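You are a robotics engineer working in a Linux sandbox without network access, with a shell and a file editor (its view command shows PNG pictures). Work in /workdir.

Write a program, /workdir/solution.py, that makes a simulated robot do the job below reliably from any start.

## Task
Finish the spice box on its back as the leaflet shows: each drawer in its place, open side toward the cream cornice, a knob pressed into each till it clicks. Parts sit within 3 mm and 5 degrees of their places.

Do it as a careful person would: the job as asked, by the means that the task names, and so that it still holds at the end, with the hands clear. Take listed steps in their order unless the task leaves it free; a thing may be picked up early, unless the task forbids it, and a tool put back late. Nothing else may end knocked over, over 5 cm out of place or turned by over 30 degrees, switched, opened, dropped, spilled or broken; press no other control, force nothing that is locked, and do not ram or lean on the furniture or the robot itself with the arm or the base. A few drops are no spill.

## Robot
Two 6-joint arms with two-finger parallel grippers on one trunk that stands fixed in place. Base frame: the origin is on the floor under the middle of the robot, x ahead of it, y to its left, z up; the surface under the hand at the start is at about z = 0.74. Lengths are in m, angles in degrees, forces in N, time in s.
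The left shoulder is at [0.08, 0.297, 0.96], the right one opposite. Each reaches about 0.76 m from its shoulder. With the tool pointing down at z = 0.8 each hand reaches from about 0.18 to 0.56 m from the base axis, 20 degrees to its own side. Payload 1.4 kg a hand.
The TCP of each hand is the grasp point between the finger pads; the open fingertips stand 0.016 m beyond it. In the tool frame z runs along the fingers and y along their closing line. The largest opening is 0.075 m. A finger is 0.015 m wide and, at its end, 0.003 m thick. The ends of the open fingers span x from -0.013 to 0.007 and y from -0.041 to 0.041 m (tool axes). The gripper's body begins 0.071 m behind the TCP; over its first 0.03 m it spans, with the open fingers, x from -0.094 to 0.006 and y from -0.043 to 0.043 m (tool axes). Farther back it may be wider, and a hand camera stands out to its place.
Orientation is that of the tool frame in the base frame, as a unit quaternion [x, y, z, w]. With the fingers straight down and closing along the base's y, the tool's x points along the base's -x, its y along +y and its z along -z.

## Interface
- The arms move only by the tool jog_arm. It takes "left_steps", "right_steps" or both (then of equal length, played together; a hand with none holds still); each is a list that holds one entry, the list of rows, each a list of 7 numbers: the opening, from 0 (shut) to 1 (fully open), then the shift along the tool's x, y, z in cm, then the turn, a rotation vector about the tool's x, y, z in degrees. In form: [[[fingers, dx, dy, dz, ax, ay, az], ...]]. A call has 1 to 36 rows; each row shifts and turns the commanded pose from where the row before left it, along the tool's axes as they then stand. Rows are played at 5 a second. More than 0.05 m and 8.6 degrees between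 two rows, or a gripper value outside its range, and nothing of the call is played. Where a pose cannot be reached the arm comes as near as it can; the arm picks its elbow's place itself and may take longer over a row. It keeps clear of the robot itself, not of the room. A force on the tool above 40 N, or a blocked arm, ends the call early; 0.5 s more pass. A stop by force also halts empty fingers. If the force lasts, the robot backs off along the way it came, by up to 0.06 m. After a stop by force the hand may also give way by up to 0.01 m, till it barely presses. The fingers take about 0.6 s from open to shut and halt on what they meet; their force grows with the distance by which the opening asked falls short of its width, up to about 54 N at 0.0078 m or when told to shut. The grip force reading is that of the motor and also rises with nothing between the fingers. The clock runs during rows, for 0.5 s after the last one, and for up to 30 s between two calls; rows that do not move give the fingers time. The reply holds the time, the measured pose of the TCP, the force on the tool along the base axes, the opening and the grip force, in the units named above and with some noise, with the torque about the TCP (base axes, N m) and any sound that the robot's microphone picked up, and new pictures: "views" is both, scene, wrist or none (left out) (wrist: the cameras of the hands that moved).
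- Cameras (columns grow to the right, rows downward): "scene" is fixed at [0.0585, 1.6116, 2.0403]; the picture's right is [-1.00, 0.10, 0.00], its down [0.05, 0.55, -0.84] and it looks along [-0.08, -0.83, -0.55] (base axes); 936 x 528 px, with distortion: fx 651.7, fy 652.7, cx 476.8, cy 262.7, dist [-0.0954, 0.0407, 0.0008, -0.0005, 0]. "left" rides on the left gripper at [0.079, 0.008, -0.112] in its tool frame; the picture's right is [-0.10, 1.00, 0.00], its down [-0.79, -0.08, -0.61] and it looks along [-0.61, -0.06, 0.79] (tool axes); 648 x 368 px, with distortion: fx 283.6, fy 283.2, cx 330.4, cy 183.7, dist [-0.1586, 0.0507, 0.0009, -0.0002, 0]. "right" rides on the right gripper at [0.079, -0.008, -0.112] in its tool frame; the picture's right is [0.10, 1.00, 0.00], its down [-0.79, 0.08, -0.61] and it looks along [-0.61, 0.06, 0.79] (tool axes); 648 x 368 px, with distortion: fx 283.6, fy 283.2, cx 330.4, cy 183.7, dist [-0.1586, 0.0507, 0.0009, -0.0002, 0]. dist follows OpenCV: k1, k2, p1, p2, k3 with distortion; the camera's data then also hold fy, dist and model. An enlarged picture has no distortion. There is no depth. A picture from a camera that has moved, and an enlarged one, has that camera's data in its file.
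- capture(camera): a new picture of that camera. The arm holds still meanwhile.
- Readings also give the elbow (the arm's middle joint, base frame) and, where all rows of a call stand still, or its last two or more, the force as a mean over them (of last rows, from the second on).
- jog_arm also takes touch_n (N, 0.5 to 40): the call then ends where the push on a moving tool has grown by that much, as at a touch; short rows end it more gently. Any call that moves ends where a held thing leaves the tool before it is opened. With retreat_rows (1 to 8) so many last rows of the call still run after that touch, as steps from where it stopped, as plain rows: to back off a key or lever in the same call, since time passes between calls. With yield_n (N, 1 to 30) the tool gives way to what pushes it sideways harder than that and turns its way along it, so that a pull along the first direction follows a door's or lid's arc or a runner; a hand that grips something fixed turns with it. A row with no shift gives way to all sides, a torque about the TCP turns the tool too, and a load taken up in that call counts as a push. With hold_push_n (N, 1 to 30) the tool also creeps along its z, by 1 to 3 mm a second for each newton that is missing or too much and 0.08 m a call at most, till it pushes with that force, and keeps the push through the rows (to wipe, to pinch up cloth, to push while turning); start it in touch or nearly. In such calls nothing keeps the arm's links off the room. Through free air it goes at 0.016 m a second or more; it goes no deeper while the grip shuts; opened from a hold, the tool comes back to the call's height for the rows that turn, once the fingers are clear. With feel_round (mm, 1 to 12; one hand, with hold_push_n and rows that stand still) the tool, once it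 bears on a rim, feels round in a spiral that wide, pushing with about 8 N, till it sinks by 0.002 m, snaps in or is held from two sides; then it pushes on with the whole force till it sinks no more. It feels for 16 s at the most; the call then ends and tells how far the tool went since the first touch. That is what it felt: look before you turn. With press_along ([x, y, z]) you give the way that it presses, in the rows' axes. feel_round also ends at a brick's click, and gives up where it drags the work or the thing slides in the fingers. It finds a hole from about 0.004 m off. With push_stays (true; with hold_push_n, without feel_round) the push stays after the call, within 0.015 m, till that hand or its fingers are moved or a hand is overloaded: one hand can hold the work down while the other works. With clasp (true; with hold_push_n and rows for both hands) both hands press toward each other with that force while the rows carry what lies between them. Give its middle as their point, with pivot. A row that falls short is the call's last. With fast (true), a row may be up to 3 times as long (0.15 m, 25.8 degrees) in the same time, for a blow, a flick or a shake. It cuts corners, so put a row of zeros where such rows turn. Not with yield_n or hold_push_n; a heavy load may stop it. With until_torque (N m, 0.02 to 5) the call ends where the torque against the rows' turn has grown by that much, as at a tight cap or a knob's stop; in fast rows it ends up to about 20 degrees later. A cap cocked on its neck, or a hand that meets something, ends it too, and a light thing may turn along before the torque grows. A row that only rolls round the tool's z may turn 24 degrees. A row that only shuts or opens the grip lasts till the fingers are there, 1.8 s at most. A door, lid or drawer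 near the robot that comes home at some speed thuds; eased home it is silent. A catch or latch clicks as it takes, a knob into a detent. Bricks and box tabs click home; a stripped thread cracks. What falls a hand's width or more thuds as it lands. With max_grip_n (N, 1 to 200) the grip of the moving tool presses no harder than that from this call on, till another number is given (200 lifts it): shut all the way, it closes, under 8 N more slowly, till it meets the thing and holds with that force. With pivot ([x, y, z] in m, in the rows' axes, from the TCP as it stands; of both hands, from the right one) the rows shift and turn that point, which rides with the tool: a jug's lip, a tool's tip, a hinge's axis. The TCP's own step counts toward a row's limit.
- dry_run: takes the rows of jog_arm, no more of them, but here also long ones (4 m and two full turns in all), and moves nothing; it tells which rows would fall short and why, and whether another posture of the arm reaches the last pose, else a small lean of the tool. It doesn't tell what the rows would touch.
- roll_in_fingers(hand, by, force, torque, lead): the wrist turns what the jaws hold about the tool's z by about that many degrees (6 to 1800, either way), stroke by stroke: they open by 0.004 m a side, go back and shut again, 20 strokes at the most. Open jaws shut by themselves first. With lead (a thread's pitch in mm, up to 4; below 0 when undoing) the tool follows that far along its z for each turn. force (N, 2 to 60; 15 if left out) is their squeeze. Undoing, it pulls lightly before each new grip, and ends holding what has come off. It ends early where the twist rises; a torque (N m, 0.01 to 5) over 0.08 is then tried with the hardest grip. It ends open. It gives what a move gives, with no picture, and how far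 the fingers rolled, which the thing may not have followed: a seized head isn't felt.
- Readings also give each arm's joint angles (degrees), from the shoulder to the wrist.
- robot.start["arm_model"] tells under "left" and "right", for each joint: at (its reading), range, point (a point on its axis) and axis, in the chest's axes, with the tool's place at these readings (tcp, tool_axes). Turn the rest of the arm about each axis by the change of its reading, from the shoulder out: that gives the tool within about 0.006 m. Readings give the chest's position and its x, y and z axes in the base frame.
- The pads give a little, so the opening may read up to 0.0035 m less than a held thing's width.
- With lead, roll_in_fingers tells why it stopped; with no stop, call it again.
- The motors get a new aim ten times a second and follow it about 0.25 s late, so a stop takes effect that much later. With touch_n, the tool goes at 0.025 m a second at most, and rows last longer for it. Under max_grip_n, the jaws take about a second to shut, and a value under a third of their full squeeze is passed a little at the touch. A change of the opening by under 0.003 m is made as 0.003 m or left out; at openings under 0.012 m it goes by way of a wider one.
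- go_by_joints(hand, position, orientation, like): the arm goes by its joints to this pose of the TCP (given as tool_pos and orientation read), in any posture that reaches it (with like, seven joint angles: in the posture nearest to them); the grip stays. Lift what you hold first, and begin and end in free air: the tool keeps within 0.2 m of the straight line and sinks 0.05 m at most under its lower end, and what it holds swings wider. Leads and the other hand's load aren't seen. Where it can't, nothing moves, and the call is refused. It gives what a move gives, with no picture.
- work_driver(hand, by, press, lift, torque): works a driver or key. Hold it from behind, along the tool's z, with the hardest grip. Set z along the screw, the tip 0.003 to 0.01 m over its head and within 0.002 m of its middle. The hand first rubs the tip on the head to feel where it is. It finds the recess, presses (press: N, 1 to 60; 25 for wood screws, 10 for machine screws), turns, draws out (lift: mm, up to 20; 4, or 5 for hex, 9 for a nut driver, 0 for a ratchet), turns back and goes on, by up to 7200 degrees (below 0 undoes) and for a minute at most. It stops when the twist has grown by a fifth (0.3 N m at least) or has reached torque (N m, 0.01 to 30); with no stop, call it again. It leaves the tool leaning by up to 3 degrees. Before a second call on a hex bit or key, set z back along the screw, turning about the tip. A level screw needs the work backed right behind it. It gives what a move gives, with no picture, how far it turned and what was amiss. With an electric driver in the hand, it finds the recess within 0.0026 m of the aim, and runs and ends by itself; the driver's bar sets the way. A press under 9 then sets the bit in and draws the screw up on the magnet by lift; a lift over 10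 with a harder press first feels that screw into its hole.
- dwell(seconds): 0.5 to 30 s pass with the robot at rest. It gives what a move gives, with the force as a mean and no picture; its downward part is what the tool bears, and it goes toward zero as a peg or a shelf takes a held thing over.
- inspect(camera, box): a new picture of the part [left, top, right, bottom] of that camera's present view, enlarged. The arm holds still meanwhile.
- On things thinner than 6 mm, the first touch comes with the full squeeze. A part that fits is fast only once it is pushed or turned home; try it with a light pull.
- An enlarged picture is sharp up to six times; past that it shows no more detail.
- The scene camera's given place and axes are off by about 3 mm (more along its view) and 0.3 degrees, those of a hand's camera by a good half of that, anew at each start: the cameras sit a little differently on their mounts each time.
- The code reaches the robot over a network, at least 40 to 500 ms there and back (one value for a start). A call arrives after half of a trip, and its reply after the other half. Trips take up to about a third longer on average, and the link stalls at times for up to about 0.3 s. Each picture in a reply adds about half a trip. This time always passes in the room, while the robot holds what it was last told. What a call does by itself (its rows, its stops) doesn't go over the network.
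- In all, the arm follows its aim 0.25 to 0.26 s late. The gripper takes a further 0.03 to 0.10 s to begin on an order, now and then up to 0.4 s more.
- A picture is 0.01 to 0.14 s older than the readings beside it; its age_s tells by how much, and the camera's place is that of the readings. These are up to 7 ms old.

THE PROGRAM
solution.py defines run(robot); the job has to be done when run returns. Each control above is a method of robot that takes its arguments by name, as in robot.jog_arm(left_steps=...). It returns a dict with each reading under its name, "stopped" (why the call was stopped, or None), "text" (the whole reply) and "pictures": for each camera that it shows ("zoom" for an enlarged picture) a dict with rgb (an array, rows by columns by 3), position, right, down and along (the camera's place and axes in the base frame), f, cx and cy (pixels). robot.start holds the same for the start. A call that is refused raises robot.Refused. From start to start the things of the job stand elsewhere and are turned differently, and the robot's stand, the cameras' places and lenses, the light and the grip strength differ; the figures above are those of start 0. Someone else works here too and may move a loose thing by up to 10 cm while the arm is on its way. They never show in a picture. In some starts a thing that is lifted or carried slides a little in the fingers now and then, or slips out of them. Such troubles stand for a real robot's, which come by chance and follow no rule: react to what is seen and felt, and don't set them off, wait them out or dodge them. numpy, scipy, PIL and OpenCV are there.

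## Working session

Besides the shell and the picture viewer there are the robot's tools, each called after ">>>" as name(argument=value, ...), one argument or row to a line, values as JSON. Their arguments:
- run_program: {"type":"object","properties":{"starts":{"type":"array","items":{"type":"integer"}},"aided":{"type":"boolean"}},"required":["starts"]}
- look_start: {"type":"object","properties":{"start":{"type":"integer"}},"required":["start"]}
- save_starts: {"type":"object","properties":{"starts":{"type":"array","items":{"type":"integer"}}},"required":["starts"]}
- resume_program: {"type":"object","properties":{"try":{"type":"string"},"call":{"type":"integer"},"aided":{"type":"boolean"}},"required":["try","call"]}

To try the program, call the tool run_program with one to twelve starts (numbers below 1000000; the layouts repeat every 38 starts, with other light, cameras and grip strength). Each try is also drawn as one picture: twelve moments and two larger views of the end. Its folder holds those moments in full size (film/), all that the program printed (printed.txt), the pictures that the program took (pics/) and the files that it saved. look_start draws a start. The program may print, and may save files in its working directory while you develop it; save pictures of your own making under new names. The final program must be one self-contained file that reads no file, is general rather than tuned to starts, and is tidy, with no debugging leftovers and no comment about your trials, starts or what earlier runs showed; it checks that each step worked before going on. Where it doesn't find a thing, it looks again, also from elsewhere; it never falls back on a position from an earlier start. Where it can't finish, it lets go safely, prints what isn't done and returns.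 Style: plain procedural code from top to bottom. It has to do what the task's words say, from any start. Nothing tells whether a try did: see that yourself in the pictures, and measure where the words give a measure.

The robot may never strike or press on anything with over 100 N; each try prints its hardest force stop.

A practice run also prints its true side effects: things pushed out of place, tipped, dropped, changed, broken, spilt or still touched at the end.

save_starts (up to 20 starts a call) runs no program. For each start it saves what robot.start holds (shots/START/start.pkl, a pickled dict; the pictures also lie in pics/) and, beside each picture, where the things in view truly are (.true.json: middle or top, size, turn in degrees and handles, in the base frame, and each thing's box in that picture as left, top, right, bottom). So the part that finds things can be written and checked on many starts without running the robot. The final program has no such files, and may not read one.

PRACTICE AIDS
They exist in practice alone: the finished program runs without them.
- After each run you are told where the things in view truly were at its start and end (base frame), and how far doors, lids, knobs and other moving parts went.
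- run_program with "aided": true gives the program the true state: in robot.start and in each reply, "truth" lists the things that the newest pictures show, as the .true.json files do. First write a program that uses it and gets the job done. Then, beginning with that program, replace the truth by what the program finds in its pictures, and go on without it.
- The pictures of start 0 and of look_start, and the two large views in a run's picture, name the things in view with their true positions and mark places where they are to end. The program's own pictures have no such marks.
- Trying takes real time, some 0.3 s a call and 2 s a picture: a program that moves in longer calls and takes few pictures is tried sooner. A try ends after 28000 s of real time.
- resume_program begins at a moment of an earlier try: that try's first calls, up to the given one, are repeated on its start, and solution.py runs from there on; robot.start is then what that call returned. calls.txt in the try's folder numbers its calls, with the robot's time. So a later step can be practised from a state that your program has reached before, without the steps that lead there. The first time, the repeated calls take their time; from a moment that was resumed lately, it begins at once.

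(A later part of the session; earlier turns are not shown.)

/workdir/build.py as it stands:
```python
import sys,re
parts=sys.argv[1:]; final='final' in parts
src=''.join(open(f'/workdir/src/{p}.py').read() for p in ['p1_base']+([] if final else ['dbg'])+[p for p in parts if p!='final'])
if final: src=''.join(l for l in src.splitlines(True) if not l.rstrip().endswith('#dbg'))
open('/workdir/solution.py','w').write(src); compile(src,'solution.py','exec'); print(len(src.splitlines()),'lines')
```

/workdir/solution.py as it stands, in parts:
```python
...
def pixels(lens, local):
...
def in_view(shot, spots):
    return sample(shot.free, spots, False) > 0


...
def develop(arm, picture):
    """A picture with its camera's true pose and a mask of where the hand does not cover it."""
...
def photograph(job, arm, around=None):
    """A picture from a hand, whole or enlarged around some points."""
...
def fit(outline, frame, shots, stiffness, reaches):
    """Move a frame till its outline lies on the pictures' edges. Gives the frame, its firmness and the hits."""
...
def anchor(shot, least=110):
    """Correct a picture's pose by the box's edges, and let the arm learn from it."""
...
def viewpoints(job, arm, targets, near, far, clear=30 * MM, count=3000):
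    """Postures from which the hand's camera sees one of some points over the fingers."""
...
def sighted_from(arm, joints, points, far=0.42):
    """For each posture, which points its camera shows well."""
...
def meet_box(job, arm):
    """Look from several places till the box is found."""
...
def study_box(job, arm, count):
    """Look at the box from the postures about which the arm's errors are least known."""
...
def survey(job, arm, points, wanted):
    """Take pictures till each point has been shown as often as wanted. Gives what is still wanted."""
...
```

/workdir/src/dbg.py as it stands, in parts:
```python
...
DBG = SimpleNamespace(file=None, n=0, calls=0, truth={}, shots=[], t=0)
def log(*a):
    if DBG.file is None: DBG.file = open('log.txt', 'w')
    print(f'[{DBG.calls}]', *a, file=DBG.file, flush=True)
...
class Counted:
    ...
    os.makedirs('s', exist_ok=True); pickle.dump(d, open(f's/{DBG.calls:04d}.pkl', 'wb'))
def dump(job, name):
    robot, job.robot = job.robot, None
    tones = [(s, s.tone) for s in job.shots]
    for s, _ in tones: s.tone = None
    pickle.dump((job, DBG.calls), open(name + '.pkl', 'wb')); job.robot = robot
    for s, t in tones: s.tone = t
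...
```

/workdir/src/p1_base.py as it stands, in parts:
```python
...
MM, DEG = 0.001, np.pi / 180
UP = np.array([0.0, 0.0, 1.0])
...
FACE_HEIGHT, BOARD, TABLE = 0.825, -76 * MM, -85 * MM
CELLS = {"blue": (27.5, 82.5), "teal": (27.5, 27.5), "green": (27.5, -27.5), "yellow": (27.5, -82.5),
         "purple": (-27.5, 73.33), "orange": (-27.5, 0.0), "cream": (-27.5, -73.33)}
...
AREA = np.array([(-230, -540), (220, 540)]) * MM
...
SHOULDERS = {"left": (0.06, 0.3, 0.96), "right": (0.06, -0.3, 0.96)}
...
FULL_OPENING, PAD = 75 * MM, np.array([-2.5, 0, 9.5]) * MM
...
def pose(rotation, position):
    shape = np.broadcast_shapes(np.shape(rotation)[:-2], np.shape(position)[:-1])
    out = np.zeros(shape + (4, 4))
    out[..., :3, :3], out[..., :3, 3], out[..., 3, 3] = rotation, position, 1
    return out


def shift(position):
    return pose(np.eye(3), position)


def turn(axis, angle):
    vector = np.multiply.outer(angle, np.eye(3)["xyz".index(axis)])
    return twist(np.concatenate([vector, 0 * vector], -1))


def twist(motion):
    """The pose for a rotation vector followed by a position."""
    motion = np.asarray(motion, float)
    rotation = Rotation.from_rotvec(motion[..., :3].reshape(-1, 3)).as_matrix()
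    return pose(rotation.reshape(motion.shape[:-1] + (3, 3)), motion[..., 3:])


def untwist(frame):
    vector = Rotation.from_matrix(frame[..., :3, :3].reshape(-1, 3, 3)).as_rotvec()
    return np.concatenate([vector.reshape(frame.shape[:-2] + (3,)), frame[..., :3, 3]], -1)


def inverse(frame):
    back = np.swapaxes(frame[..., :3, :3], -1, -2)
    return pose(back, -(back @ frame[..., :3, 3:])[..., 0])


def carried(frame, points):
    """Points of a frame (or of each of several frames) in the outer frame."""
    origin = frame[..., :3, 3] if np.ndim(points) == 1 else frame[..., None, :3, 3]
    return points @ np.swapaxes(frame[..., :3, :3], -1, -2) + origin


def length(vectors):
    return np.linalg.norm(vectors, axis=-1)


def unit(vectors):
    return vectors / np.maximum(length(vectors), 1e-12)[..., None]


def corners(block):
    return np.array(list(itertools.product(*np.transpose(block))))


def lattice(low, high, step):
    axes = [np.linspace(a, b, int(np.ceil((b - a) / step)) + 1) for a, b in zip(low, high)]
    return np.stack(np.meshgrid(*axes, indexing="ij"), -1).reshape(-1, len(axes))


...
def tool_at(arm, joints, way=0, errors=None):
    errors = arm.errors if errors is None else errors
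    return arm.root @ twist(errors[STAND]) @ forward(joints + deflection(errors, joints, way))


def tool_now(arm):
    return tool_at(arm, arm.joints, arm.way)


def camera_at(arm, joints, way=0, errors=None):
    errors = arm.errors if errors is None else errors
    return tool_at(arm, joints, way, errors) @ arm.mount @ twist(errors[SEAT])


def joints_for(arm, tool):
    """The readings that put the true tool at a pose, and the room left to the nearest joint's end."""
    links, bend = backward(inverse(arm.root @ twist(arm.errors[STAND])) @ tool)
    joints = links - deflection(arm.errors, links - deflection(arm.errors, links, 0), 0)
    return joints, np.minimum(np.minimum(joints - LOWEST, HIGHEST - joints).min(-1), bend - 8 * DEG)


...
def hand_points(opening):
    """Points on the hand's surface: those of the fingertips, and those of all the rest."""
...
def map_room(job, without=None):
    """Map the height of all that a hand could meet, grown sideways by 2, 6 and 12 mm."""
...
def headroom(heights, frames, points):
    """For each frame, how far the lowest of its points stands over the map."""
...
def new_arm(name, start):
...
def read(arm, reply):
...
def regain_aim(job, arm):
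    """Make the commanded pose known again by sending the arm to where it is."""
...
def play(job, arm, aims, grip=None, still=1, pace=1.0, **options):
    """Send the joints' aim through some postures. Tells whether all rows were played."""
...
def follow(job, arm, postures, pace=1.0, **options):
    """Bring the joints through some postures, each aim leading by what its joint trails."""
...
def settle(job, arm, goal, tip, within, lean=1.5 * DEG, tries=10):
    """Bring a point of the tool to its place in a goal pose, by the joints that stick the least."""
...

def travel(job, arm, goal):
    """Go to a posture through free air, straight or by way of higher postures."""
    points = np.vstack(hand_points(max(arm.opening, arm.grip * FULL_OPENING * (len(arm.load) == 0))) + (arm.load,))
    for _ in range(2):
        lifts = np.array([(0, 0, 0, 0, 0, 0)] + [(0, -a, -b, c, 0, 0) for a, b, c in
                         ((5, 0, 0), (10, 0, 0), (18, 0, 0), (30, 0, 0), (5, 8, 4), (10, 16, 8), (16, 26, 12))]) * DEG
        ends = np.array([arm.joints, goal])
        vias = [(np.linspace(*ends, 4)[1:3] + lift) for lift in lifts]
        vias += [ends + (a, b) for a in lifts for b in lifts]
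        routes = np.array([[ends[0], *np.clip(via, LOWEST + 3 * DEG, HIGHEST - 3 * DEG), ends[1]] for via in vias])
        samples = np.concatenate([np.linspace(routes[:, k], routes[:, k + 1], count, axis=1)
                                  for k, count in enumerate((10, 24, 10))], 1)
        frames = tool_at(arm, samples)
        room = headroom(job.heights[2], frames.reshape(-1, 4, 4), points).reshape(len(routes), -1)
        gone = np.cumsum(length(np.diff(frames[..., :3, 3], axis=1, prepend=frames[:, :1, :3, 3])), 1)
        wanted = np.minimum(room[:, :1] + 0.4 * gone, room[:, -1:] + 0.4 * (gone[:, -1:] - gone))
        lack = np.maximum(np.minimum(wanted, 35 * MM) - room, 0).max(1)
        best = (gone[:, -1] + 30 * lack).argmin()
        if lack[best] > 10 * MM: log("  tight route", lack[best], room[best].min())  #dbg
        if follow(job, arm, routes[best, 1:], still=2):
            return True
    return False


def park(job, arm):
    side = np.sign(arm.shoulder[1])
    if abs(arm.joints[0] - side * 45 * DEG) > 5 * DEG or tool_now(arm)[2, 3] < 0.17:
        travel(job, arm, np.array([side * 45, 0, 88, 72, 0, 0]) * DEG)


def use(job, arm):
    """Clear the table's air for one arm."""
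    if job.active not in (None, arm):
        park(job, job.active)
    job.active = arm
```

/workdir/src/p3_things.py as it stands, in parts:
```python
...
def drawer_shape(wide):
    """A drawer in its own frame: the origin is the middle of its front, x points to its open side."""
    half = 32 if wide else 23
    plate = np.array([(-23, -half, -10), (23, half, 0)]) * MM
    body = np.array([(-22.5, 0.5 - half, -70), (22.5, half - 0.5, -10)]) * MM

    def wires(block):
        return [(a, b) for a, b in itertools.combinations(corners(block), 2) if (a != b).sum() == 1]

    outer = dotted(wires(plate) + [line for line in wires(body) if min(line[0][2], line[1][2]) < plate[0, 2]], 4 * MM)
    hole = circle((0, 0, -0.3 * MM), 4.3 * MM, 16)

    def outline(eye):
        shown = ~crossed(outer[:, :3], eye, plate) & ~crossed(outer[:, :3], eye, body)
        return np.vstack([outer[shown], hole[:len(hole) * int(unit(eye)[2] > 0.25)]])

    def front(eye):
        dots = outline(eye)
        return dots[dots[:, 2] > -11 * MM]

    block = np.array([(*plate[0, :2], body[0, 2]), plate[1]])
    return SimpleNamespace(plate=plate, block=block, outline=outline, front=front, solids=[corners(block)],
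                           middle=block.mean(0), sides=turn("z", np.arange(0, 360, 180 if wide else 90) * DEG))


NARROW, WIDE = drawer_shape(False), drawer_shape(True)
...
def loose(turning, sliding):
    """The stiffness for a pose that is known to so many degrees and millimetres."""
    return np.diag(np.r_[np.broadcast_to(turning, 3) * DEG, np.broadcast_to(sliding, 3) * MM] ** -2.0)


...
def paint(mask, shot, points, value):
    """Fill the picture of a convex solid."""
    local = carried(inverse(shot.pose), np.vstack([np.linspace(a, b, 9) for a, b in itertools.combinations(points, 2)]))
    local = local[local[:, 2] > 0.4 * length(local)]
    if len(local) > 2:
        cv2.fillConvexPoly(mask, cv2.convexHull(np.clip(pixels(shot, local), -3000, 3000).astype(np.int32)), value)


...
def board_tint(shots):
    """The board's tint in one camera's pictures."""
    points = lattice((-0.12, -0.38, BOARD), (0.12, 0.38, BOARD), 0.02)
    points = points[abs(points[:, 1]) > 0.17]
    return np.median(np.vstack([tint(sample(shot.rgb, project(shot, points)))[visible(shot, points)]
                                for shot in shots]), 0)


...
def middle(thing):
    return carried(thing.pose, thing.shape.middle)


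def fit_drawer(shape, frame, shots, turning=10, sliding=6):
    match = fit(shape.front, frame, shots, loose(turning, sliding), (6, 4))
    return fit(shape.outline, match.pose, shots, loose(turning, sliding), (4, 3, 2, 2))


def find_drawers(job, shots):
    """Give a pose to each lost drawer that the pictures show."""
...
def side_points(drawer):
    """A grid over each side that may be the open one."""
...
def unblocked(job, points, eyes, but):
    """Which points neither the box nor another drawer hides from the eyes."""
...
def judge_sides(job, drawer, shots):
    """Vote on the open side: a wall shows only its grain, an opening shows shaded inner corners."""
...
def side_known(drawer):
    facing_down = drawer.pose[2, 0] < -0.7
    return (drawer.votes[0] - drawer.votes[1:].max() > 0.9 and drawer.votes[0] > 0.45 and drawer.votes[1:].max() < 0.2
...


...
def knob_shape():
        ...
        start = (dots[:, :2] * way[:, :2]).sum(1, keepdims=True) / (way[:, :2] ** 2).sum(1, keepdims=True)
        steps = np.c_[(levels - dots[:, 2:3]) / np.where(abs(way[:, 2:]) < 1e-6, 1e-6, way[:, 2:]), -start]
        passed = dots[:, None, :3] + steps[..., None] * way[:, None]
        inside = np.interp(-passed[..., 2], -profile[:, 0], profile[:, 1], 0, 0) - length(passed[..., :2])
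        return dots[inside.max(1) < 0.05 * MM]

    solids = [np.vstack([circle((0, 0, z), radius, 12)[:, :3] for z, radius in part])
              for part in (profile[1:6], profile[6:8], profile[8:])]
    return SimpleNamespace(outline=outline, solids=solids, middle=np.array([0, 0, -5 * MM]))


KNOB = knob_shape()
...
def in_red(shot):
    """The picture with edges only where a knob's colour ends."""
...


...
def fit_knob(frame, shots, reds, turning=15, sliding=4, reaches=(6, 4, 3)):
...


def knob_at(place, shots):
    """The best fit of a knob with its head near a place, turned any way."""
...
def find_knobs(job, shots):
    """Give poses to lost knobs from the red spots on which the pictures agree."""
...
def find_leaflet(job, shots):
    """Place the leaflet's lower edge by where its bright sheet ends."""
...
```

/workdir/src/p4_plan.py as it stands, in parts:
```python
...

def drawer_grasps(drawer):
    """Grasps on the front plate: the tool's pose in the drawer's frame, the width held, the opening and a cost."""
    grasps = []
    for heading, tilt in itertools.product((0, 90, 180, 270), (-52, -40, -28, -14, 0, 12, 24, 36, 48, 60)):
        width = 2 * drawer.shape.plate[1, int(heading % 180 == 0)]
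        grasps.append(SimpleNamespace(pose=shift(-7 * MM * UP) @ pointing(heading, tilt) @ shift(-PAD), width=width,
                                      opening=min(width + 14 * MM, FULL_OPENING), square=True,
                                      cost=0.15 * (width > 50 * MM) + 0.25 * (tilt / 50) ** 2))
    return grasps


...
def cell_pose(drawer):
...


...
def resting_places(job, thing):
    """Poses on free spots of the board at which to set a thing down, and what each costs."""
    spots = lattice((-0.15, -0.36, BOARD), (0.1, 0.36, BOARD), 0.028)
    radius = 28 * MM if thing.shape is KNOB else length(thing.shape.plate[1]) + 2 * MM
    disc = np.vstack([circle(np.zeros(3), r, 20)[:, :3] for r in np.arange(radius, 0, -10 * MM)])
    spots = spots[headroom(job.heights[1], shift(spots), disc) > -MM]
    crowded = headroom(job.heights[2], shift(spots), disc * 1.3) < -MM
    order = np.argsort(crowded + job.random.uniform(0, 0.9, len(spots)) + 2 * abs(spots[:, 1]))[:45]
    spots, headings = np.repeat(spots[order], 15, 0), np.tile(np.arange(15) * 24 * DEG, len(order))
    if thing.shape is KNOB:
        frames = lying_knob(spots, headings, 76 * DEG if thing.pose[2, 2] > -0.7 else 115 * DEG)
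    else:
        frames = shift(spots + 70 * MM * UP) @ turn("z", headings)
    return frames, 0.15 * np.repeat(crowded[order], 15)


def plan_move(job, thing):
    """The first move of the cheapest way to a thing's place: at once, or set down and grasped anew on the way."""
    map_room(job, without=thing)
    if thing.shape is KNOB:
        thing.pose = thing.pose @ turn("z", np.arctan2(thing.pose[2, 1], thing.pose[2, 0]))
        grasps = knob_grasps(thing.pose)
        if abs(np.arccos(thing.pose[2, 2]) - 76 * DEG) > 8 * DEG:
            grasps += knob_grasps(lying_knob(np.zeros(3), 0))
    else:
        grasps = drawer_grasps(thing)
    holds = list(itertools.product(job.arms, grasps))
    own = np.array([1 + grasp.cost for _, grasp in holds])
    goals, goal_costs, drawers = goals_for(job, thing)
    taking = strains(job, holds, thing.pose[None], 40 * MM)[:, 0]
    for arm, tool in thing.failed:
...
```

```bash
cd /workdir; python3 - <<'E'
s=open('src/p4_plan.py').read()
s=s.replace('''    grasps = []
    for heading, tilt in itertools.product((0, 90, 180, 270), (-52, -40, -28, -14, 0, 12, 24, 36, 48, 60)):
''','''    grasps = []
    tilts = (-52, -40, -28, -14, 0, 12, 24, 36, 48, 60) + (-120, -105, -90, -75, 75, 90, 105, 120) * is_lying(drawer)
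    for heading, tilt in itertools.product((0, 90, 180, 270), tilts):
''').replace("0.25 * (tilt / 50) ** 2))","0.25 * (min(abs(tilt), 60) / 50) ** 2))")
s=s.replace('''def drawer_grasps(''','''def is_lying(drawer):
    return bool(drawer.pose[2, 2] < 0.7)


def drawer_grasps(''')
s=s.replace('''    radius = 28 * MM if thing.shape is KNOB else length(thing.shape.plate[1]) + 2 * MM
''','''    radius = 28 * MM if thing.shape is KNOB else 48 * MM if is_lying(thing) else length(thing.shape.plate[1]) + 2 * MM
''').replace('''        frames = shift(spots + 70 * MM * UP) @ turn("z", headings)
    return frames, 0.15 * np.repeat(crowded[order], 15)
''','''        frames = shift(spots + 70 * MM * UP) @ turn("z", headings)
    costs = 0.15 * np.repeat(crowded[order], 15)
    if thing.shape is KNOB or not is_lying(thing):
        return frames, costs
    up = np.round(thing.pose[2, :3])
    level = twist(np.r_[np.cross(up, UP) * np.pi / 2, 0, 0, 0]) @ shift(-thing.shape.middle)
    level = shift(-carried(level, thing.shape.solids[0])[:, 2].min() * UP) @ level
    return np.concatenate([frames, shift(spots) @ turn("z", headings) @ level]), np.r_[costs, costs]
''').replace("abs(np.arccos(thing.pose[2, 2]) - 76 * DEG) > 8 * DEG","not 0.1 < thing.pose[2, 2] < 0.4")
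open('src/p4_plan.py','w').write(s)
E
cat > src/p5_work.py <<'E'


# ---------------------------------------------------------------- looking for things

def table_points(centre=None, radius=1.0):
    """Points over the table around the box at which a loose thing may lie."""
    points = lattice((*AREA[0] + 0.02, BOARD + 0.01), (*AREA[1] - 0.03, BOARD + 0.01), 0.02)
    points = points[(abs(points[:, 0] - 0.01) > 0.1) | (abs(points[:, 1]) > 0.135)]
    return points if centre is None else points[length(points[:, :2] - centre[:2]) < radius]


def look_over(job, points):
    """Fresh pictures of some points, from both arms as need be."""
    first, wanted = len(job.shots), np.full(len(points), 2)
    arms = sorted(job.arms, key=lambda arm: length(points.mean(0) - arm.root[:3, 3]))
    for arm in arms:
        mine = (arm is arms[1]) | (length(points - arm.root[:3, 3]) < length(points - arms[1].root[:3, 3]) + 0.1)
        if (wanted[mine] > 0).mean() > 0.05 if mine.any() else False:
            use(job, arm)
            wanted[mine] = survey(job, arm, points[mine], wanted[mine])
    return job.shots[first:]


def search(job, thing):
    """Look for a lost thing: first around where it was, then all over the table."""
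    for points in ([table_points(thing.last_seen, 0.14)] if thing.last_seen is not None else []) + [table_points()]:
        job.surveyed = False
        map_room(job)
        shots = look_over(job, points)
        job.surveyed = True
        if shots:
            (find_knobs if thing.shape is KNOB else find_drawers)(job, shots)
        map_room(job)
        if thing.pose is not None:
            return True
    return False


def lose(job, thing, near=None):
    log("  LOST", thing.name)  #dbg
    thing.last_seen, thing.pose = middle(thing) if near is None else near, None
    map_room(job)


def surroundings(thing, margin):
    points = carried(thing.pose, np.vstack(thing.shape.solids))
    return corners(np.array([points.min(0) - margin, points.max(0) + margin]))


def see_again(job, arm, thing, margin=8 * MM):
    """Measure a thing in an enlarged picture. Gives the picture, or None if the thing is not there."""
    shot = photograph(job, arm, surroundings(thing, margin))
    if thing.shape is KNOB:
        match = fit_knob(thing.pose, [shot], [in_red(shot)], 6, (3, 3, 1.5), (12, 8, 5, 3))
        if match.share < 0.6:
            match = max(match, knob_at(thing.pose[:3, 3], [shot]), key=lambda match: match.share)
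    else:
        match = fit(thing.shape.front, thing.pose, [shot], loose(5, 4), (12, 8))
        match = fit_drawer(thing.shape, match.pose, [shot], 3, 2)
    log("  see", thing.name, f"zoom {shot.zoom:.1f} hits {match.hits} share {match.share:.2f}", untwist(inverse(thing.pose) @ match.pose) / np.r_[[DEG] * 3, [MM] * 3], match.pose[:3, 3] / MM)  #dbg
    if match.share < 0.4 or match.hits < 25:
        return None
    thing.pose = match.pose
    return shot


def study_sides(job, drawer):
    """Look at a drawer from more sides till it is plain which one is open."""
    for _ in range(5):
        if side_known(drawer):
            return True
        grids, options = side_points(drawer)[:, ::12, ::9].reshape(len(drawer.votes), -1, 3), []
        normals = (drawer.pose @ drawer.shape.sides)[:, :3, 0]
        for arm in job.arms:
            postures = viewpoints(job, arm, middle(drawer), 0.15, 0.33, 20 * MM)
            cameras = camera_at(arm, postures)
            eyes, gain = cameras[:, None, :3, 3], 0
            for grid, normal, vote in zip(grids, normals, drawer.votes):
                shown = in_view(arm.lens, pixels(arm.lens, carried(inverse(cameras), grid)))
                facing = np.clip(unit(eyes[:, 0] - grid.mean(0)) @ normal / 0.55, 0, 1)
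                gain = gain + (shown & unblocked(job, grid, eyes, drawer)).all(1) * facing ** 2 * min(np.exp(vote), 1)
            gain = gain * job.random.uniform(0.85, 1, len(gain)) * (1 if arm is job.active else 0.7)
            options += [(gain.max(), arm, postures[gain.argmax()])] if len(gain) else []
        _, arm, posture = max(options, key=lambda option: option[0])
        use(job, arm)
        travel(job, arm, posture)
        shot = see_again(job, arm, drawer)
        if shot is None:
            lose(job, drawer)
            return False
        judge_sides(job, drawer, [shot])
        log("  sides", drawer.name, drawer.votes)  #dbg
    return drawer.votes[0] - drawer.votes[1:].max() > 0.5


# ---------------------------------------------------------------- taking and setting down

def over(job, arm, tool, least, room=12 * MM):
    """A posture straight above a pose, high enough for the hand and its load to travel to."""
    tools = shift((least + np.arange(0, 90, 8) * MM)[:, None] * UP) @ tool
    joints, slack = joints_for(arm, tools)
    reachable = max(np.cumprod(slack > 0.5 * DEG).sum(), 1)
    free = headroom(job.heights[2], tools[:reachable], moving_points(arm)) > room
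    return joints[free.argmax() if free.any() else reachable - 1]


def glide(job, arm, goal, pace=0.25, **options):
    """Move the tool along a straight line."""
    start = tool_now(arm)
    motion = untwist(inverse(start) @ goal)
    shares = np.linspace(0, 1, int(length(motion[3:]) / (20 * MM)) + 2)[1:]
    return follow(job, arm, joints_for(arm, start @ twist(shares[:, None] * motion))[0], pace, **options)


def rise(job, arm, least):
    glide(job, arm, tool_at(arm, over(job, arm, tool_now(arm), least)))


def set_fingers(job, arm, opening, **options):
    play(job, arm, arm.joints, grip=opening / FULL_OPENING, still=3, **options)


def holds(arm, grasp):
    return -5 * MM < arm.opening - grasp.width < (3 * MM if grasp.square else 13 * MM)


def take(job, arm, thing, grasp):
    """Pick a thing up. Gives its pose in the tool's frame, or None."""
    arm.grip = 1.0
    travel(job, arm, over(job, arm, thing.pose @ grasp.pose, 35 * MM))
    planned = thing.pose
    if see_again(job, arm, thing) is None:
        lose(job, thing)
        return None
    if thing.shape is KNOB:
        thing.pose = spun_like(thing.pose, planned)
    change = untwist(inverse(planned) @ thing.pose)
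    if length(change[3:]) > 5 * MM or length(change[:3]) > 8 * DEG:
        return None
    tool = thing.pose @ grasp.pose
    arm.grip = grasp.opening / FULL_OPENING
    above = shift(22 * MM * UP) @ tool
    arrived = (glide(job, arm, above) and settle(job, arm, above, PAD, 1.5 * MM, 2 * DEG, 4) is not None
               and glide(job, arm, shift(MM * UP) @ tool, 0.15) and settle(job, arm, tool, PAD, MM, 1.5 * DEG, 6))
    if arrived:
        set_fingers(job, arm, 0)
    log("  take", arrived, arm.opening / MM, untwist(inverse(tool) @ tool_now(arm)) / np.r_[[DEG] * 3, [MM] * 3])  #dbg
    if not arrived or not holds(arm, grasp):
        thing.failed.append((arm, tool))
        set_fingers(job, arm, grasp.opening)
        rise(job, arm, 35 * MM)
        return None
    held = inverse(tool_now(arm)) @ thing.pose
    held[1, 3] *= not grasp.square
    thing.last_seen, thing.pose = middle(thing), None
    arm.load = carried(held, thing.shape.skin)
    map_room(job)
    rise(job, arm, 35 * MM)
    return held


def spun_like(frame, other):
    """A knob's frame, spun about its axis to agree with another frame."""
    relative = inverse(frame) @ other
    return frame @ turn("z", np.arctan2(relative[1, 0] - relative[0, 1], relative[0, 0] + relative[1, 1]))


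def let_go(job, arm, opening):
    set_fingers(job, arm, opening)
    arm.load = np.zeros((0, 3))


def see_held(job, arm, thing, held):
    """Measure how a thing sits in the fingers. Gives None where the picture does not tell."""
    thing.pose = tool_now(arm) @ held
    shot = see_again(job, arm, thing)
    frame, thing.pose = thing.pose, None
    if shot is None:
        return None
    held = inverse(shot.tool) @ frame
    arm.load = carried(held, thing.shape.skin)
    return held


def set_down(job, arm, thing, grasp, held, target):
    """Stand or lay a thing on the board."""
    travel(job, arm, over(job, arm, target @ inverse(held), 25 * MM))
    if holds(arm, grasp) and grasp.square:
        seen = see_held(job, arm, thing, held)
        held = held if seen is None else seen
    if not holds(arm, grasp):
        return False
    tool = target @ inverse(held)
    tool = shift((BOARD - carried(tool, arm.load)[:, 2].min()) * UP) @ tool
    glide(job, arm, shift(5 * MM * UP) @ tool)
    settle(job, arm, shift(4 * MM * UP) @ tool, held[:3, 3], 2 * MM, DEG, 4)
    dip(job, arm, held[:3, 3], (tool @ held)[2, 3] - MM)
    thing.pose = tool_now(arm) @ held
    let_go(job, arm, grasp.opening)
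    map_room(job)
    rise(job, arm, 35 * MM)
    return True


def shoulder_step(arm, joints, tip, height):
    """The posture in which the shoulder alone has brought a point of the tool to a height."""
    step = np.eye(6)[1]
    now, then = carried(tool_at(arm, np.array([joints, joints + step * DEG])), tip)[:, 2]
    return joints + step * DEG * (height - now) / (then - now)


def dip(job, arm, tip, height):
    """Lower a point of the tool by the shoulder alone, whose arc no other joint's sticking can bend."""
    return follow(job, arm, shoulder_step(arm, arm.joints, tip, height), 0.08)


def poise(job, arm, entry, tip, gap, within, lean):
    """Settle a little above a pose, on the shoulder's arc through it."""
    above = tool_at(arm, shoulder_step(arm, joints_for(arm, entry)[0], tip, carried(entry, tip)[2] + gap))
    if length(carried(above, tip) - carried(tool_now(arm), tip)) > 6 * MM:
        glide(job, arm, shift(2 * MM * UP) @ above)
    return settle(job, arm, above, tip, (within, within, 2 * MM), lean, 14)


# ---------------------------------------------------------------- the drawers

def box_seen(job, arm, held_points, around=None):
    """A picture of the box past a held thing, and the shift from true places to those that the arm goes by."""
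    shot = photograph(job, arm, around)
    free, shot.free = shot.free, shot.free.copy()
    for offset in np.eye(3) * 3 * MM:
        paint(shot.free, shot, carried(shot.tool, np.vstack([held_points + offset, held_points - offset])), 0)
    anchored = anchor(shot, 80)
    shot.free = free
    return (camera_at(arm, shot.joints, shot.way) @ shot.seat @ inverse(shot.pose)) if anchored else np.eye(4)


def insert_drawer(job, arm, drawer, grasp, held, target):
    """Lower a held drawer into its cell and let it go. Gives False if it is still held or was lost."""
    mouth = shift(70 * MM * UP) @ cell_pose(drawer)
    travel(job, arm, over(job, arm, mouth @ inverse(held), 14 * MM, 6 * MM))
    for attempt in range(4):
        if not holds(arm, grasp):
            return False
        drift = box_seen(job, arm, carried(held, drawer.shape.solids[0]))
        seen = see_held(job, arm, drawer, held)
        if seen is None:
            return False
        held, foot = seen, carried(seen, -70 * MM * UP)
        poise(job, arm, drift @ mouth @ inverse(held), foot, 4 * MM, 0.7 * MM, 0.8 * DEG)
        dip(job, arm, foot, drift[2, 3] - 12 * MM)
        depth = -carried(inverse(drift) @ tool_now(arm), foot)[2]
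        log("  entered", depth / MM, (inverse(drift @ mouth) @ tool_now(arm) @ held)[:3, 3] / MM, arm.force)  #dbg
        if depth > 6 * MM:
            glide(job, arm, drift @ target @ inverse(held), 0.15)
            left = (inverse(drift @ target) @ tool_now(arm) @ held)[2, 3]
            log("  lowered", untwist(inverse(drift @ target) @ tool_now(arm) @ held) / np.r_[[DEG] * 3, [MM] * 3], arm.force)  #dbg
            if left < 15 * MM:
                let_go(job, arm, grasp.width + 8 * MM)
                drawer.pose = cell_pose(drawer)
                map_room(job)
                rise(job, arm, 30 * MM)
                return True
        glide(job, arm, shift(14 * MM * UP) @ drift @ mouth @ inverse(held))
    return False


def place(job, thing):
    """Bring one thing to its place, by as many moves as it takes."""
    for _ in range(8):
        if thing.pose is None and not search(job, thing):
            return False
        if thing.shape is not KNOB and not study_sides(job, thing):
            continue
        move = plan_move(job, thing)
        if move is None:
            return False
        arm, grasp = move.hold
        log("MOVE", thing.name, arm.name, f"cost {move.cost:.2f}", "to", move.drawer and move.drawer.name, thing.pose[:3, 3] / MM, move.target[:3, 3] / MM, "tilt", np.arccos(-(thing.pose @ grasp.pose)[2, 2]) // DEG, np.arccos(-(move.target @ grasp.pose)[2, 2]) // DEG, grasp.square)  #dbg
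        use(job, arm)
        held = take(job, arm, thing, grasp)
        if held is None:
            continue
        if move.drawer is None:
            set_down(job, arm, thing, grasp, held, move.target)
        elif insert_drawer(job, arm, thing, grasp, held, move.target):
            thing.done = True
            arm.grip = 1.0
            set_fingers(job, arm, FULL_OPENING)
            see_again(job, arm, thing)
            return True
        else:
            return False
    return False


def get_ready(robot):
    """Find the box, learn both arms' errors and find the loose things. Gives None if the box is not seen."""
    def thing(name, shape):
        return SimpleNamespace(name=name, shape=shape, pose=None, last_seen=None, done=False, knob=None, failed=[])

    job = SimpleNamespace(robot=robot, arms=[new_arm(name, robot.start) for name in SHOULDERS], shots=[],
                          drawers=[thing(name, NARROW if x > 0 else WIDE) for name, (x, _) in CELLS.items()],
                          knobs=[thing("knob", KNOB) for _ in CELLS], leaflet=shift((0.16, 0, TABLE)),
                          surveyed=False, random=np.random.default_rng(0))
    for arm in job.arms:
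        arm.lens = develop(arm, robot.start["pictures"][arm.name])
        regain_aim(job, arm)
    map_room(job)
    job.active, points = job.arms[1], table_points()
    wanted = np.full(len(points), 2)
    for arm, other in (job.arms, job.arms[::-1]):
        use(job, arm)
        if not meet_box(job, arm):
            return None
        if not other.sights:
            other.root = arm.root @ shift(other.shoulder - arm.shoulder)
        map_room(job)
        study_box(job, arm, 9)
        shots = [shot for shot in job.shots if shot.arm is arm]
        arm.board_tint = board_tint(shots)
        wanted -= sighted_from(arm, np.array([shot.joints for shot in shots]), points).sum(0)
        mine = (points[:, 1] * arm.shoulder[1] > 0) | bool(other.sights)
        wanted[mine] = survey(job, arm, points[mine], wanted[mine])
    find_leaflet(job, job.shots)
    find_drawers(job, job.shots)
    find_knobs(job, job.shots)
    job.surveyed = True
    map_room(job)
    return job
E
cat > src/t_run.py <<'E'


def run(robot):
    robot = Counted(robot)
    job = get_ready(robot)
    dump(job, 'ready')
    for drawer in job.drawers:
        ok = place(job, drawer)
        dump(job, drawer.name)
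        log('RESULT', drawer.name, ok)
        if not ok: break
    park(job, job.active)
    dump(job, 'drawers')
    print(DBG.calls, DBG.t)
E
python3 - <<'E'
s=open('/workdir/src/p1_base.py').read()
s=s.replace('''    points = np.vstack(hand_points(max(arm.opening, arm.grip * FULL_OPENING * (len(arm.load) == 0))) + (arm.load,))
''','''    points = moving_points(arm)
''').replace('''def travel(''','''def moving_points(arm):
    return np.vstack(hand_points(round(max(arm.opening, arm.grip * FULL_OPENING), 3)) + (arm.load,))


def travel(''')
open('/workdir/src/p1_base.py','w').write(s)
s=open('/workdir/src/p3_things.py').read()
s=s.replace('''middle=block.mean(0), sides=turn("z", np.arange(0, 360, 180 if wide else 90) * DEG))''','''middle=block.mean(0), skin=lattice(*block, 0.024),
                           sides=turn("z", np.arange(0, 360, 180 if wide else 90) * DEG))''').replace("solids=solids, middle=","solids=solids, skin=np.vstack(solids)[::2], middle=")
s=s.replace('''    local = carried(inverse(shot.pose), np.vstack([np.linspace(a, b, 9) for a, b in itertools.combinations(points, 2)]))
''','''    local = carried(inverse(shot.pose), np.linspace(points[:, None], points, 9).reshape(-1, 3))
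''')
open('/workdir/src/p3_things.py','w').write(s)
s=open('/workdir/src/dbg.py').read()
a=s.index('def dump')
s=s[:a]+'''class Pk(pickle.Pickler):
    def persistent_id(s, o):
        for n in ('NARROW', 'WIDE', 'KNOB'):
            if o is globals().get(n): return n
        if isinstance(o, Counted): return 'robot'
        if isinstance(o, np.ndarray) and o.ndim == 3 and o.dtype == np.float32 and o.size > 500000: return 'tone'
class Un(pickle.Unpickler):
    def persistent_load(s, n): return globals().get(n) if n.isupper() else None
def dump(job, name):
    shots = job.shots
    if name != 'ready': job.shots = []
    with open(name + '.pkl', 'wb') as f: Pk(f).dump((job, DBG.calls))
    job.shots = shots; log('DUMP', name)
def undump(path):
    job, DBG.calls = Un(open(path, 'rb')).load()
    for s in job.shots: s.tone = cv2.GaussianBlur(np.sqrt(s.rgb.astype(np.float32) / 255), (0, 0), 0.7 * s.grain)
    return job
'''
open('/workdir/src/dbg.py','w').write(s)
E
echo 'cd /workdir; python3 build.py p2_vision p3_things p4_plan p5_work ${1:-t_run}' > b.sh; bash b.sh; python3 -m pyflakes solution.py 2>&1 | head; cd dev; python3 tplan.py 5 13 14 18 20 21 | cut -c1-140
```

```text
1598 lines
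python3.13: No module named pyflakes
5 0.415 -0.178 bl:r1.1/12 te:r1.1/24 gr:r1.3/12 ye:NONE[ 62. 413.] pu:r1.1/14 or:lr1.0/12 cr:r1.1/12 k:r1.3/34 k:r1.0/64 k:r1.1/58 k:r1.0/64
13 0.465 -0.028 bl:r1.6/36 te:l1.1/24 gr:r1.1/24 ye:rr1.1/12 pu:r1.1/24 or:l1.1/24 cr:NONE[ 62. 489.] k:l1.1/34 k:r1.0/70 k:r~r1.0/58 k:r1.0
14 0.515 0.022 bl:r1.4/60 te:l1.1/24 gr:r1.6/48 ye:l1.3/48 pu:r1.3/48 or:ll1.1/24 cr:NONE[  6. 487.] k:l1.1/52 k:l1.0/64 k:rr1.0/70 k:r1.0/6
18 0.415 -0.028 bl:r1.4/24 te:l1.5/12 gr:r1.0/12 ye:l1.6/75 pu:rr1.0/12 or:l1.0/12 cr:l1.2/24 k:NONE[189. -27.] k:l1.0/64 k:r1.6/64 k:l1.0/6
20 0.415 -0.078 bl:r1.0/12 te:r1.1/24 gr:r1.3/0 ye:r1.3/12 pu:r1.0/0 or:lr1.0/12 cr:l1.8/75 k:l1.0/64 k:r1.4/64 k:r1.1/34 k:r~l1.0/46 k:l1.3
21 0.415 -0.078 bl:r1.1/12 te:l1.1/24 gr:r1.4/0 ye:NONE[123. 471.] pu:r1.0/0 or:l1.1/24 cr:l1.4/36 k:l1.1/34 k:r1.0/34 k:r1.0/58 k:r2.0/58 k
```

>>> run_program(
  starts=[1],
)

```text
start 1: the program ran to its end; ended at 286 s after 142 calls; force stops 0; side effects: spice blue is still touched; picture: runs/009_start1/film.png
truly, at the start (base frame, m): blue spice drawer middle [0.531, -0.234, 0.784], turned 167.0 degrees; teal spice drawer middle [0.362, 0.311, 0.784], turned 46.0 degrees; green spice drawer middle [0.314, -0.371, 0.784], turned 21.0 degrees; yellow spice drawer middle [0.259, 0.282, 0.784], turned -35.0 degrees; purple spice drawer middle [0.489, -0.326, 0.784], turned -114.0 degrees; orange spice drawer middle [0.453, 0.161, 0.784], turned 91.0 degrees; cream spice drawer middle [0.469, 0.349, 0.784], turned -62.0 degrees; wooden peg knob middle [0.349, 0.138, 0.758], turned 32.0 degrees; wooden peg knob middle [0.363, -0.226, 0.758], turned 53.0 degrees; wooden peg knob middle [0.222, -0.117,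 0.758], turned 152.0 degrees; wooden peg knob middle [0.58, 0.081, 0.749], turned -117.0 degrees; wooden peg knob middle [0.237, -0.061, 0.758], turned -151.0 degrees; wooden peg knob middle [0.26, -0.257, 0.758], turned -178.0 degrees; wooden peg knob middle [0.426, -0.393, 0.758], turned 82.0 degrees; spice box middle [0.428, -0.028, 0.791], turned -90.0 degrees; spice box work board middle [0.385, -0.028, 0.75], turned -90.0 degrees
truly, at the end (base frame, m): blue spice drawer middle [0.271, -0.527, 1.023], turned 134.0 degrees; teal spice drawer middle [0.362, 0.311, 0.784], turned 46.0 degrees; green spice drawer middle [0.314, -0.371, 0.784], turned 21.0 degrees; yellow spice drawer middle [0.259, 0.282, 0.784], turned -35.0 degrees; purple spice drawer middle [0.489, -0.326, 0.784], turned -114.0 degrees; orange spice drawer middle [0.453, 0.161, 0.784], turned 91.0 degrees; cream spice drawer middle [0.469, 0.349, 0.784], turned -62.0 degrees; wooden peg knob middle [0.349, 0.138, 0.758], turned 32.0 degrees; wooden peg knob middle [0.363, -0.226, 0.758], turned 53.0 degrees; wooden peg knob middle [0.58, 0.081, 0.749], turned -117.0 degrees; wooden peg knob middle [0.426, -0.393, 0.758], turned 82.0 degrees
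142 285.9
```

```bash
cd /workdir; ls; ls src dev runs; cat b.sh src/b.sh 2>/dev/null; wc -l src/*.py; cat runs/009_start1/log.txt
```

```text
b.sh
build.py
dev
grid.py
mont.py
pics
runs
shots
solution.py
src
start0
v
dev:
__pycache__
ba0.pkl
ba0.py
ba1.pkl
ba1.py
ba2.pkl
ba2.py
ba3.py
err0.pkl
err0.py
err1.py
err2.py
err3.py
fing0.py
g0.py
grip0.py
kin.py
kin0.py
plan.py
show.py
t0.py
t1.py
t2.py
t3.py
t4.py
t5.py
tplan.py
vis0.py

runs:
003_start1
004_start1
005_start1
005_start19
005_start8
006_start2
007_start2
008_start0
008_start13
008_start5
009_start1

src:
dbg.py
p1_base.py
p2_vision.py
p3_things.py
p4_plan.py
p5_work.py
t_run.py
t_survey.py
cd /workdir; python3 build.py p2_vision p3_things p4_plan p5_work ${1:-t_run}
   42 src/dbg.py
  420 src/p1_base.py
  307 src/p2_vision.py
  341 src/p3_things.py
  144 src/p4_plan.py
  330 src/p5_work.py
   14 src/t_run.py
   30 src/t_survey.py
 1628 total
[5]   find_box left [(513, 0.91), (518, 0.9), (246, 0.46), (497, 0.9), (247, 0.56), (275, 0.5)]
[7]   anchor left blur 19 hits 398 share 0.82 [ 0.2  -0.14  0.15  3.33  2.11 -1.3 ]
[9]   anchor left blur 11 hits 404 share 0.84 [-0.52  0.09 -0.06  0.39 -2.94 -0.07]
[11]   anchor left blur 6 hits 481 share 0.90 [-0.01  0.12  0.04  0.17 -0.15 -1.55]
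[13]   anchor left blur 6 hits 415 share 0.88 [ 0.2   0.3   0.08 -0.95  2.13 -1.5 ]
[15]   anchor left blur 4 hits 310 share 0.62 [-0.04 -0.08 -0.19  2.44  0.86  0.99]
[17]   anchor left blur 3 hits 411 share 0.94 [ 0.28 -0.02  0.06 -0.15  0.67 -0.76]
[19]   anchor left blur 3 hits 387 share 0.88 [ 0.13  0.1   0.25 -0.98  0.83 -0.45]
[21]   anchor left blur 3 hits 424 share 0.93 [-0.   -0.09  0.28  0.76  0.58  0.45]
[23]   anchor left blur 3 hits 440 share 0.89 [ 0.   -0.29 -0.    1.93  0.23  1.72]
[25]   anchor left blur 2 hits 86 share 0.91 [-0.15  0.    0.04 -0.34  0.25 -0.14]
[27]   anchor left blur 2 hits 268 share 0.94 [-0.09 -0.09 -0.32 -2.31 -2.43  0.71]
[29]   anchor left blur 2 hits 41 share 0.84 [-0.01  0.02 -0.01 -0.06 -0.56  0.06]
[31]   anchor left blur 3 hits 7 share 0.47 [ 0.12 -0.08 -0.04  0.49  0.44  0.06]
[33]   anchor left blur 4 hits 51 share 0.70 [-0.21 -0.15  0.19  1.8  -0.16  0.85]
[35]   anchor left blur 2 hits 75 share 0.82 [-0.14 -0.03 -0.1  -0.37  0.19  0.75]
[38]   find_box right [(509, 0.86), (336, 0.84), (511, 0.86), (205, 0.35), (506, 0.86), (124, 0.3)]
[40]   anchor right blur 14 hits 494 share 0.90 [-0.04  0.66 -0.02 -3.38 -1.29 -1.63]
[42]   anchor right blur 8 hits 430 share 0.87 [ 0.36  0.44  0.17 -1.57  2.07 -0.38]
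[44]   anchor right blur 8 hits 463 share 0.90 [-0.03  0.32  0.16 -2.05  0.16 -1.21]
[46]   anchor right blur 6 hits 350 share 0.86 [-0.19  0.51  0.02 -0.88 -1.1   0.58]
[48]   anchor right blur 4 hits 410 share 0.85 [ 0.06  0.24 -0.03  1.02 -0.06  0.  ]
[50]   anchor right blur 3 hits 501 share 0.91 [ 0.05  0.05 -0.01 -0.2  -0.28 -0.33]
[52]   anchor right blur 3 hits 375 share 0.93 [-0.05 -0.03  0.05  0.83 -0.15  1.1 ]
[54]   anchor right blur 2 hits 478 share 0.90 [ 0.01 -0.25  0.02  0.73 -0.35  0.03]
[56]   anchor right blur 2 hits 390 share 0.90 [ 0.04  0.06 -0.07 -0.54 -0.01 -0.23]
[58]   anchor right blur 4 hits 37 share 0.76 [0.16 0.03 0.13 0.2  1.27 0.06]
[60]   anchor right blur 3 hits 76 share 0.71 [-0.06  0.1  -0.1  -1.    0.12 -0.2 ]
[62]   anchor right blur 3 hits 18 share 0.60 [ 0.05  0.11  0.02 -0.87  0.03 -0.46]
[64]   anchor right blur 3 hits 27 share 0.64 [-0.14 -0.06 -0.25 -0.14 -2.17 -0.55]
[66]   anchor right blur 3 hits 134 share 0.88 [ 0.08 -0.    0.22 -1.4   1.33  0.01]
[68]   anchor right blur 2 hits 143 share 0.93 [ 0.13  0.06  0.09 -0.7   0.07  0.77]
[68]   leaflet 0.0747559610074454 [  0.     0.   352.   249.57 -64.   -85.  ]
[68]   found orange 0.67 [ 38.46 188.81 -40.9 ] tint [ 0.23 -0.01]
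[68]   found cream 0.67 [ 54.69 377.42 -41.25] tint [-0.15 -0.14]
[68]   found blue 0.65 [ 116.39 -205.85  -41.21] tint [-0.32 -0.59]
[68]   found teal 0.61 [-53.07 339.29 -41.33] tint [-0.98 -0.37]
[68]   found yellow 0.59 [-156.57  310.15  -40.95] tint [0.03 0.66]
[68]   found purple 0.59 [  74.26 -298.47  -41.36] tint [ 0.28 -0.54]
[68]   found green 0.52 [-101.49 -342.81  -40.47] tint [-0.33 -0.08]
[68]    spot [-190.  -92.  -66.] 0.149 0.74 457 [-188.76  -96.24  -64.97] [ 0.46 -0.85  0.25]
[68]    spot [-72. 168. -66.] 0.145 0.78 480 [-75.28 165.6  -64.73] [-0.97  0.01  0.24]
[68]    spot [-176.  -26.  -66.] 0.140 0.68 429 [-174.56  -24.85  -65.12] [0.46 0.86 0.23]
[68]    spot [ -52. -202.  -66.] 0.138 0.72 491 [ -52.26 -207.    -64.8 ] [-0.05 -0.97  0.25]
[68]    spot [-152. -222.  -66.] 0.130 0.69 465 [-148.4  -224.2   -63.82] [0.8  0.55 0.25]
[68]    spot [  12. -368.  -66.] 0.130 0.51 267 [  15.08 -372.16  -70.14] [ 0.48 -0.87 -0.07]
[68]    spot [168. 104. -75.] 0.114 0.41 165 [170.66 103.59 -75.08] [-0.81  0.12  0.57]
[68] DUMP ready
[68] MOVE blue right cost 1.41 to blue [ 116.41 -206.08   -6.21] [27.5 82.5 25. ] tilt 23.0 23.0 True
[70]   see blue zoom 1.8 hits 76 share 0.64 [ 0.28 -0.67  0.07 -0.8   0.71 -0.4 ] [ 117.28 -205.46   -6.61]
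[72]   settle 1 [-0.55  0.22 -0.22] [-0.98  0.25 -0.29]
[75]   settle 2 [-0.36  0.48 -0.17] [-0.38 -0.37 -0.67]
[76]   take True 45.1 [-0.53 -0.49 -0.1  -0.68 -0.25 -0.41]
[79]   anchor right blur 5 hits 156 share 0.74 [-0.05  0.11 -0.05  0.44  1.19  0.12]
[80]   see blue zoom 1.7 hits 54 share 0.59 [-0.57  0.93  0.8  -0.14  0.04  0.57] [24.31 84.68 84.76]
[95]   settle 14 [0.36 0.1  0.07] [ 0.39 -0.05  0.81]
[96]   entered 5.308247188624188 [-0.98  0.46 -5.31] [-1.3 -0.6  0.5]
[98]   anchor right blur 5 hits 166 share 0.79 [ 0.02  0.07 -0.08  0.34  0.93  0.68]
[99]   see blue zoom 1.7 hits 61 share 0.66 [-0.5  -0.59 -0.54 -0.13 -2.9   1.86] [27.4  82.52 84.23]
[114]   settle 14 [ 0.63 -0.1  -0.74] [1.57 0.79 2.88]
[115]   entered 0.49475935696997875 [-1.16 -0.   -0.5 ] [-1.1 -0.4  4.4]
[117]   anchor right blur 5 hits 175 share 0.83 [-0.09  0.07 -0.02  0.32  0.54 -0.23]
[118]   see blue zoom 1.7 hits 44 share 0.46 [-1.4   3.68  8.43 -0.18 -6.05  3.02] [25.23 77.35 79.03]
[133]   settle 14 [ 0.57  0.05 -0.45] [ 1.01 -0.32 -2.4 ]
[134]   entered -3.439549788395793 [-0.35  1.31  3.44] [-6.2 -5.6  4.6]
[136]   anchor right blur 5 hits 133 share 0.80 [ 0.    0.04 -0.05  0.15  0.45  0.63]
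[137]   see blue zoom 1.6 hits 43 share 0.45 [-0.12  0.11 -0.74  0.53 -0.64  0.44] [27.22 83.52 81.02]
[139]   settle 1 [0.06 0.18 0.12] [-0.43 -0.27 -0.68]
[140]   entered -2.9208463055248464 [0.71 1.   2.92] [-5.6 -4.7  6.1]
[141] DUMP blue
[141] RESULT blue False
[142] DUMP drawers
```

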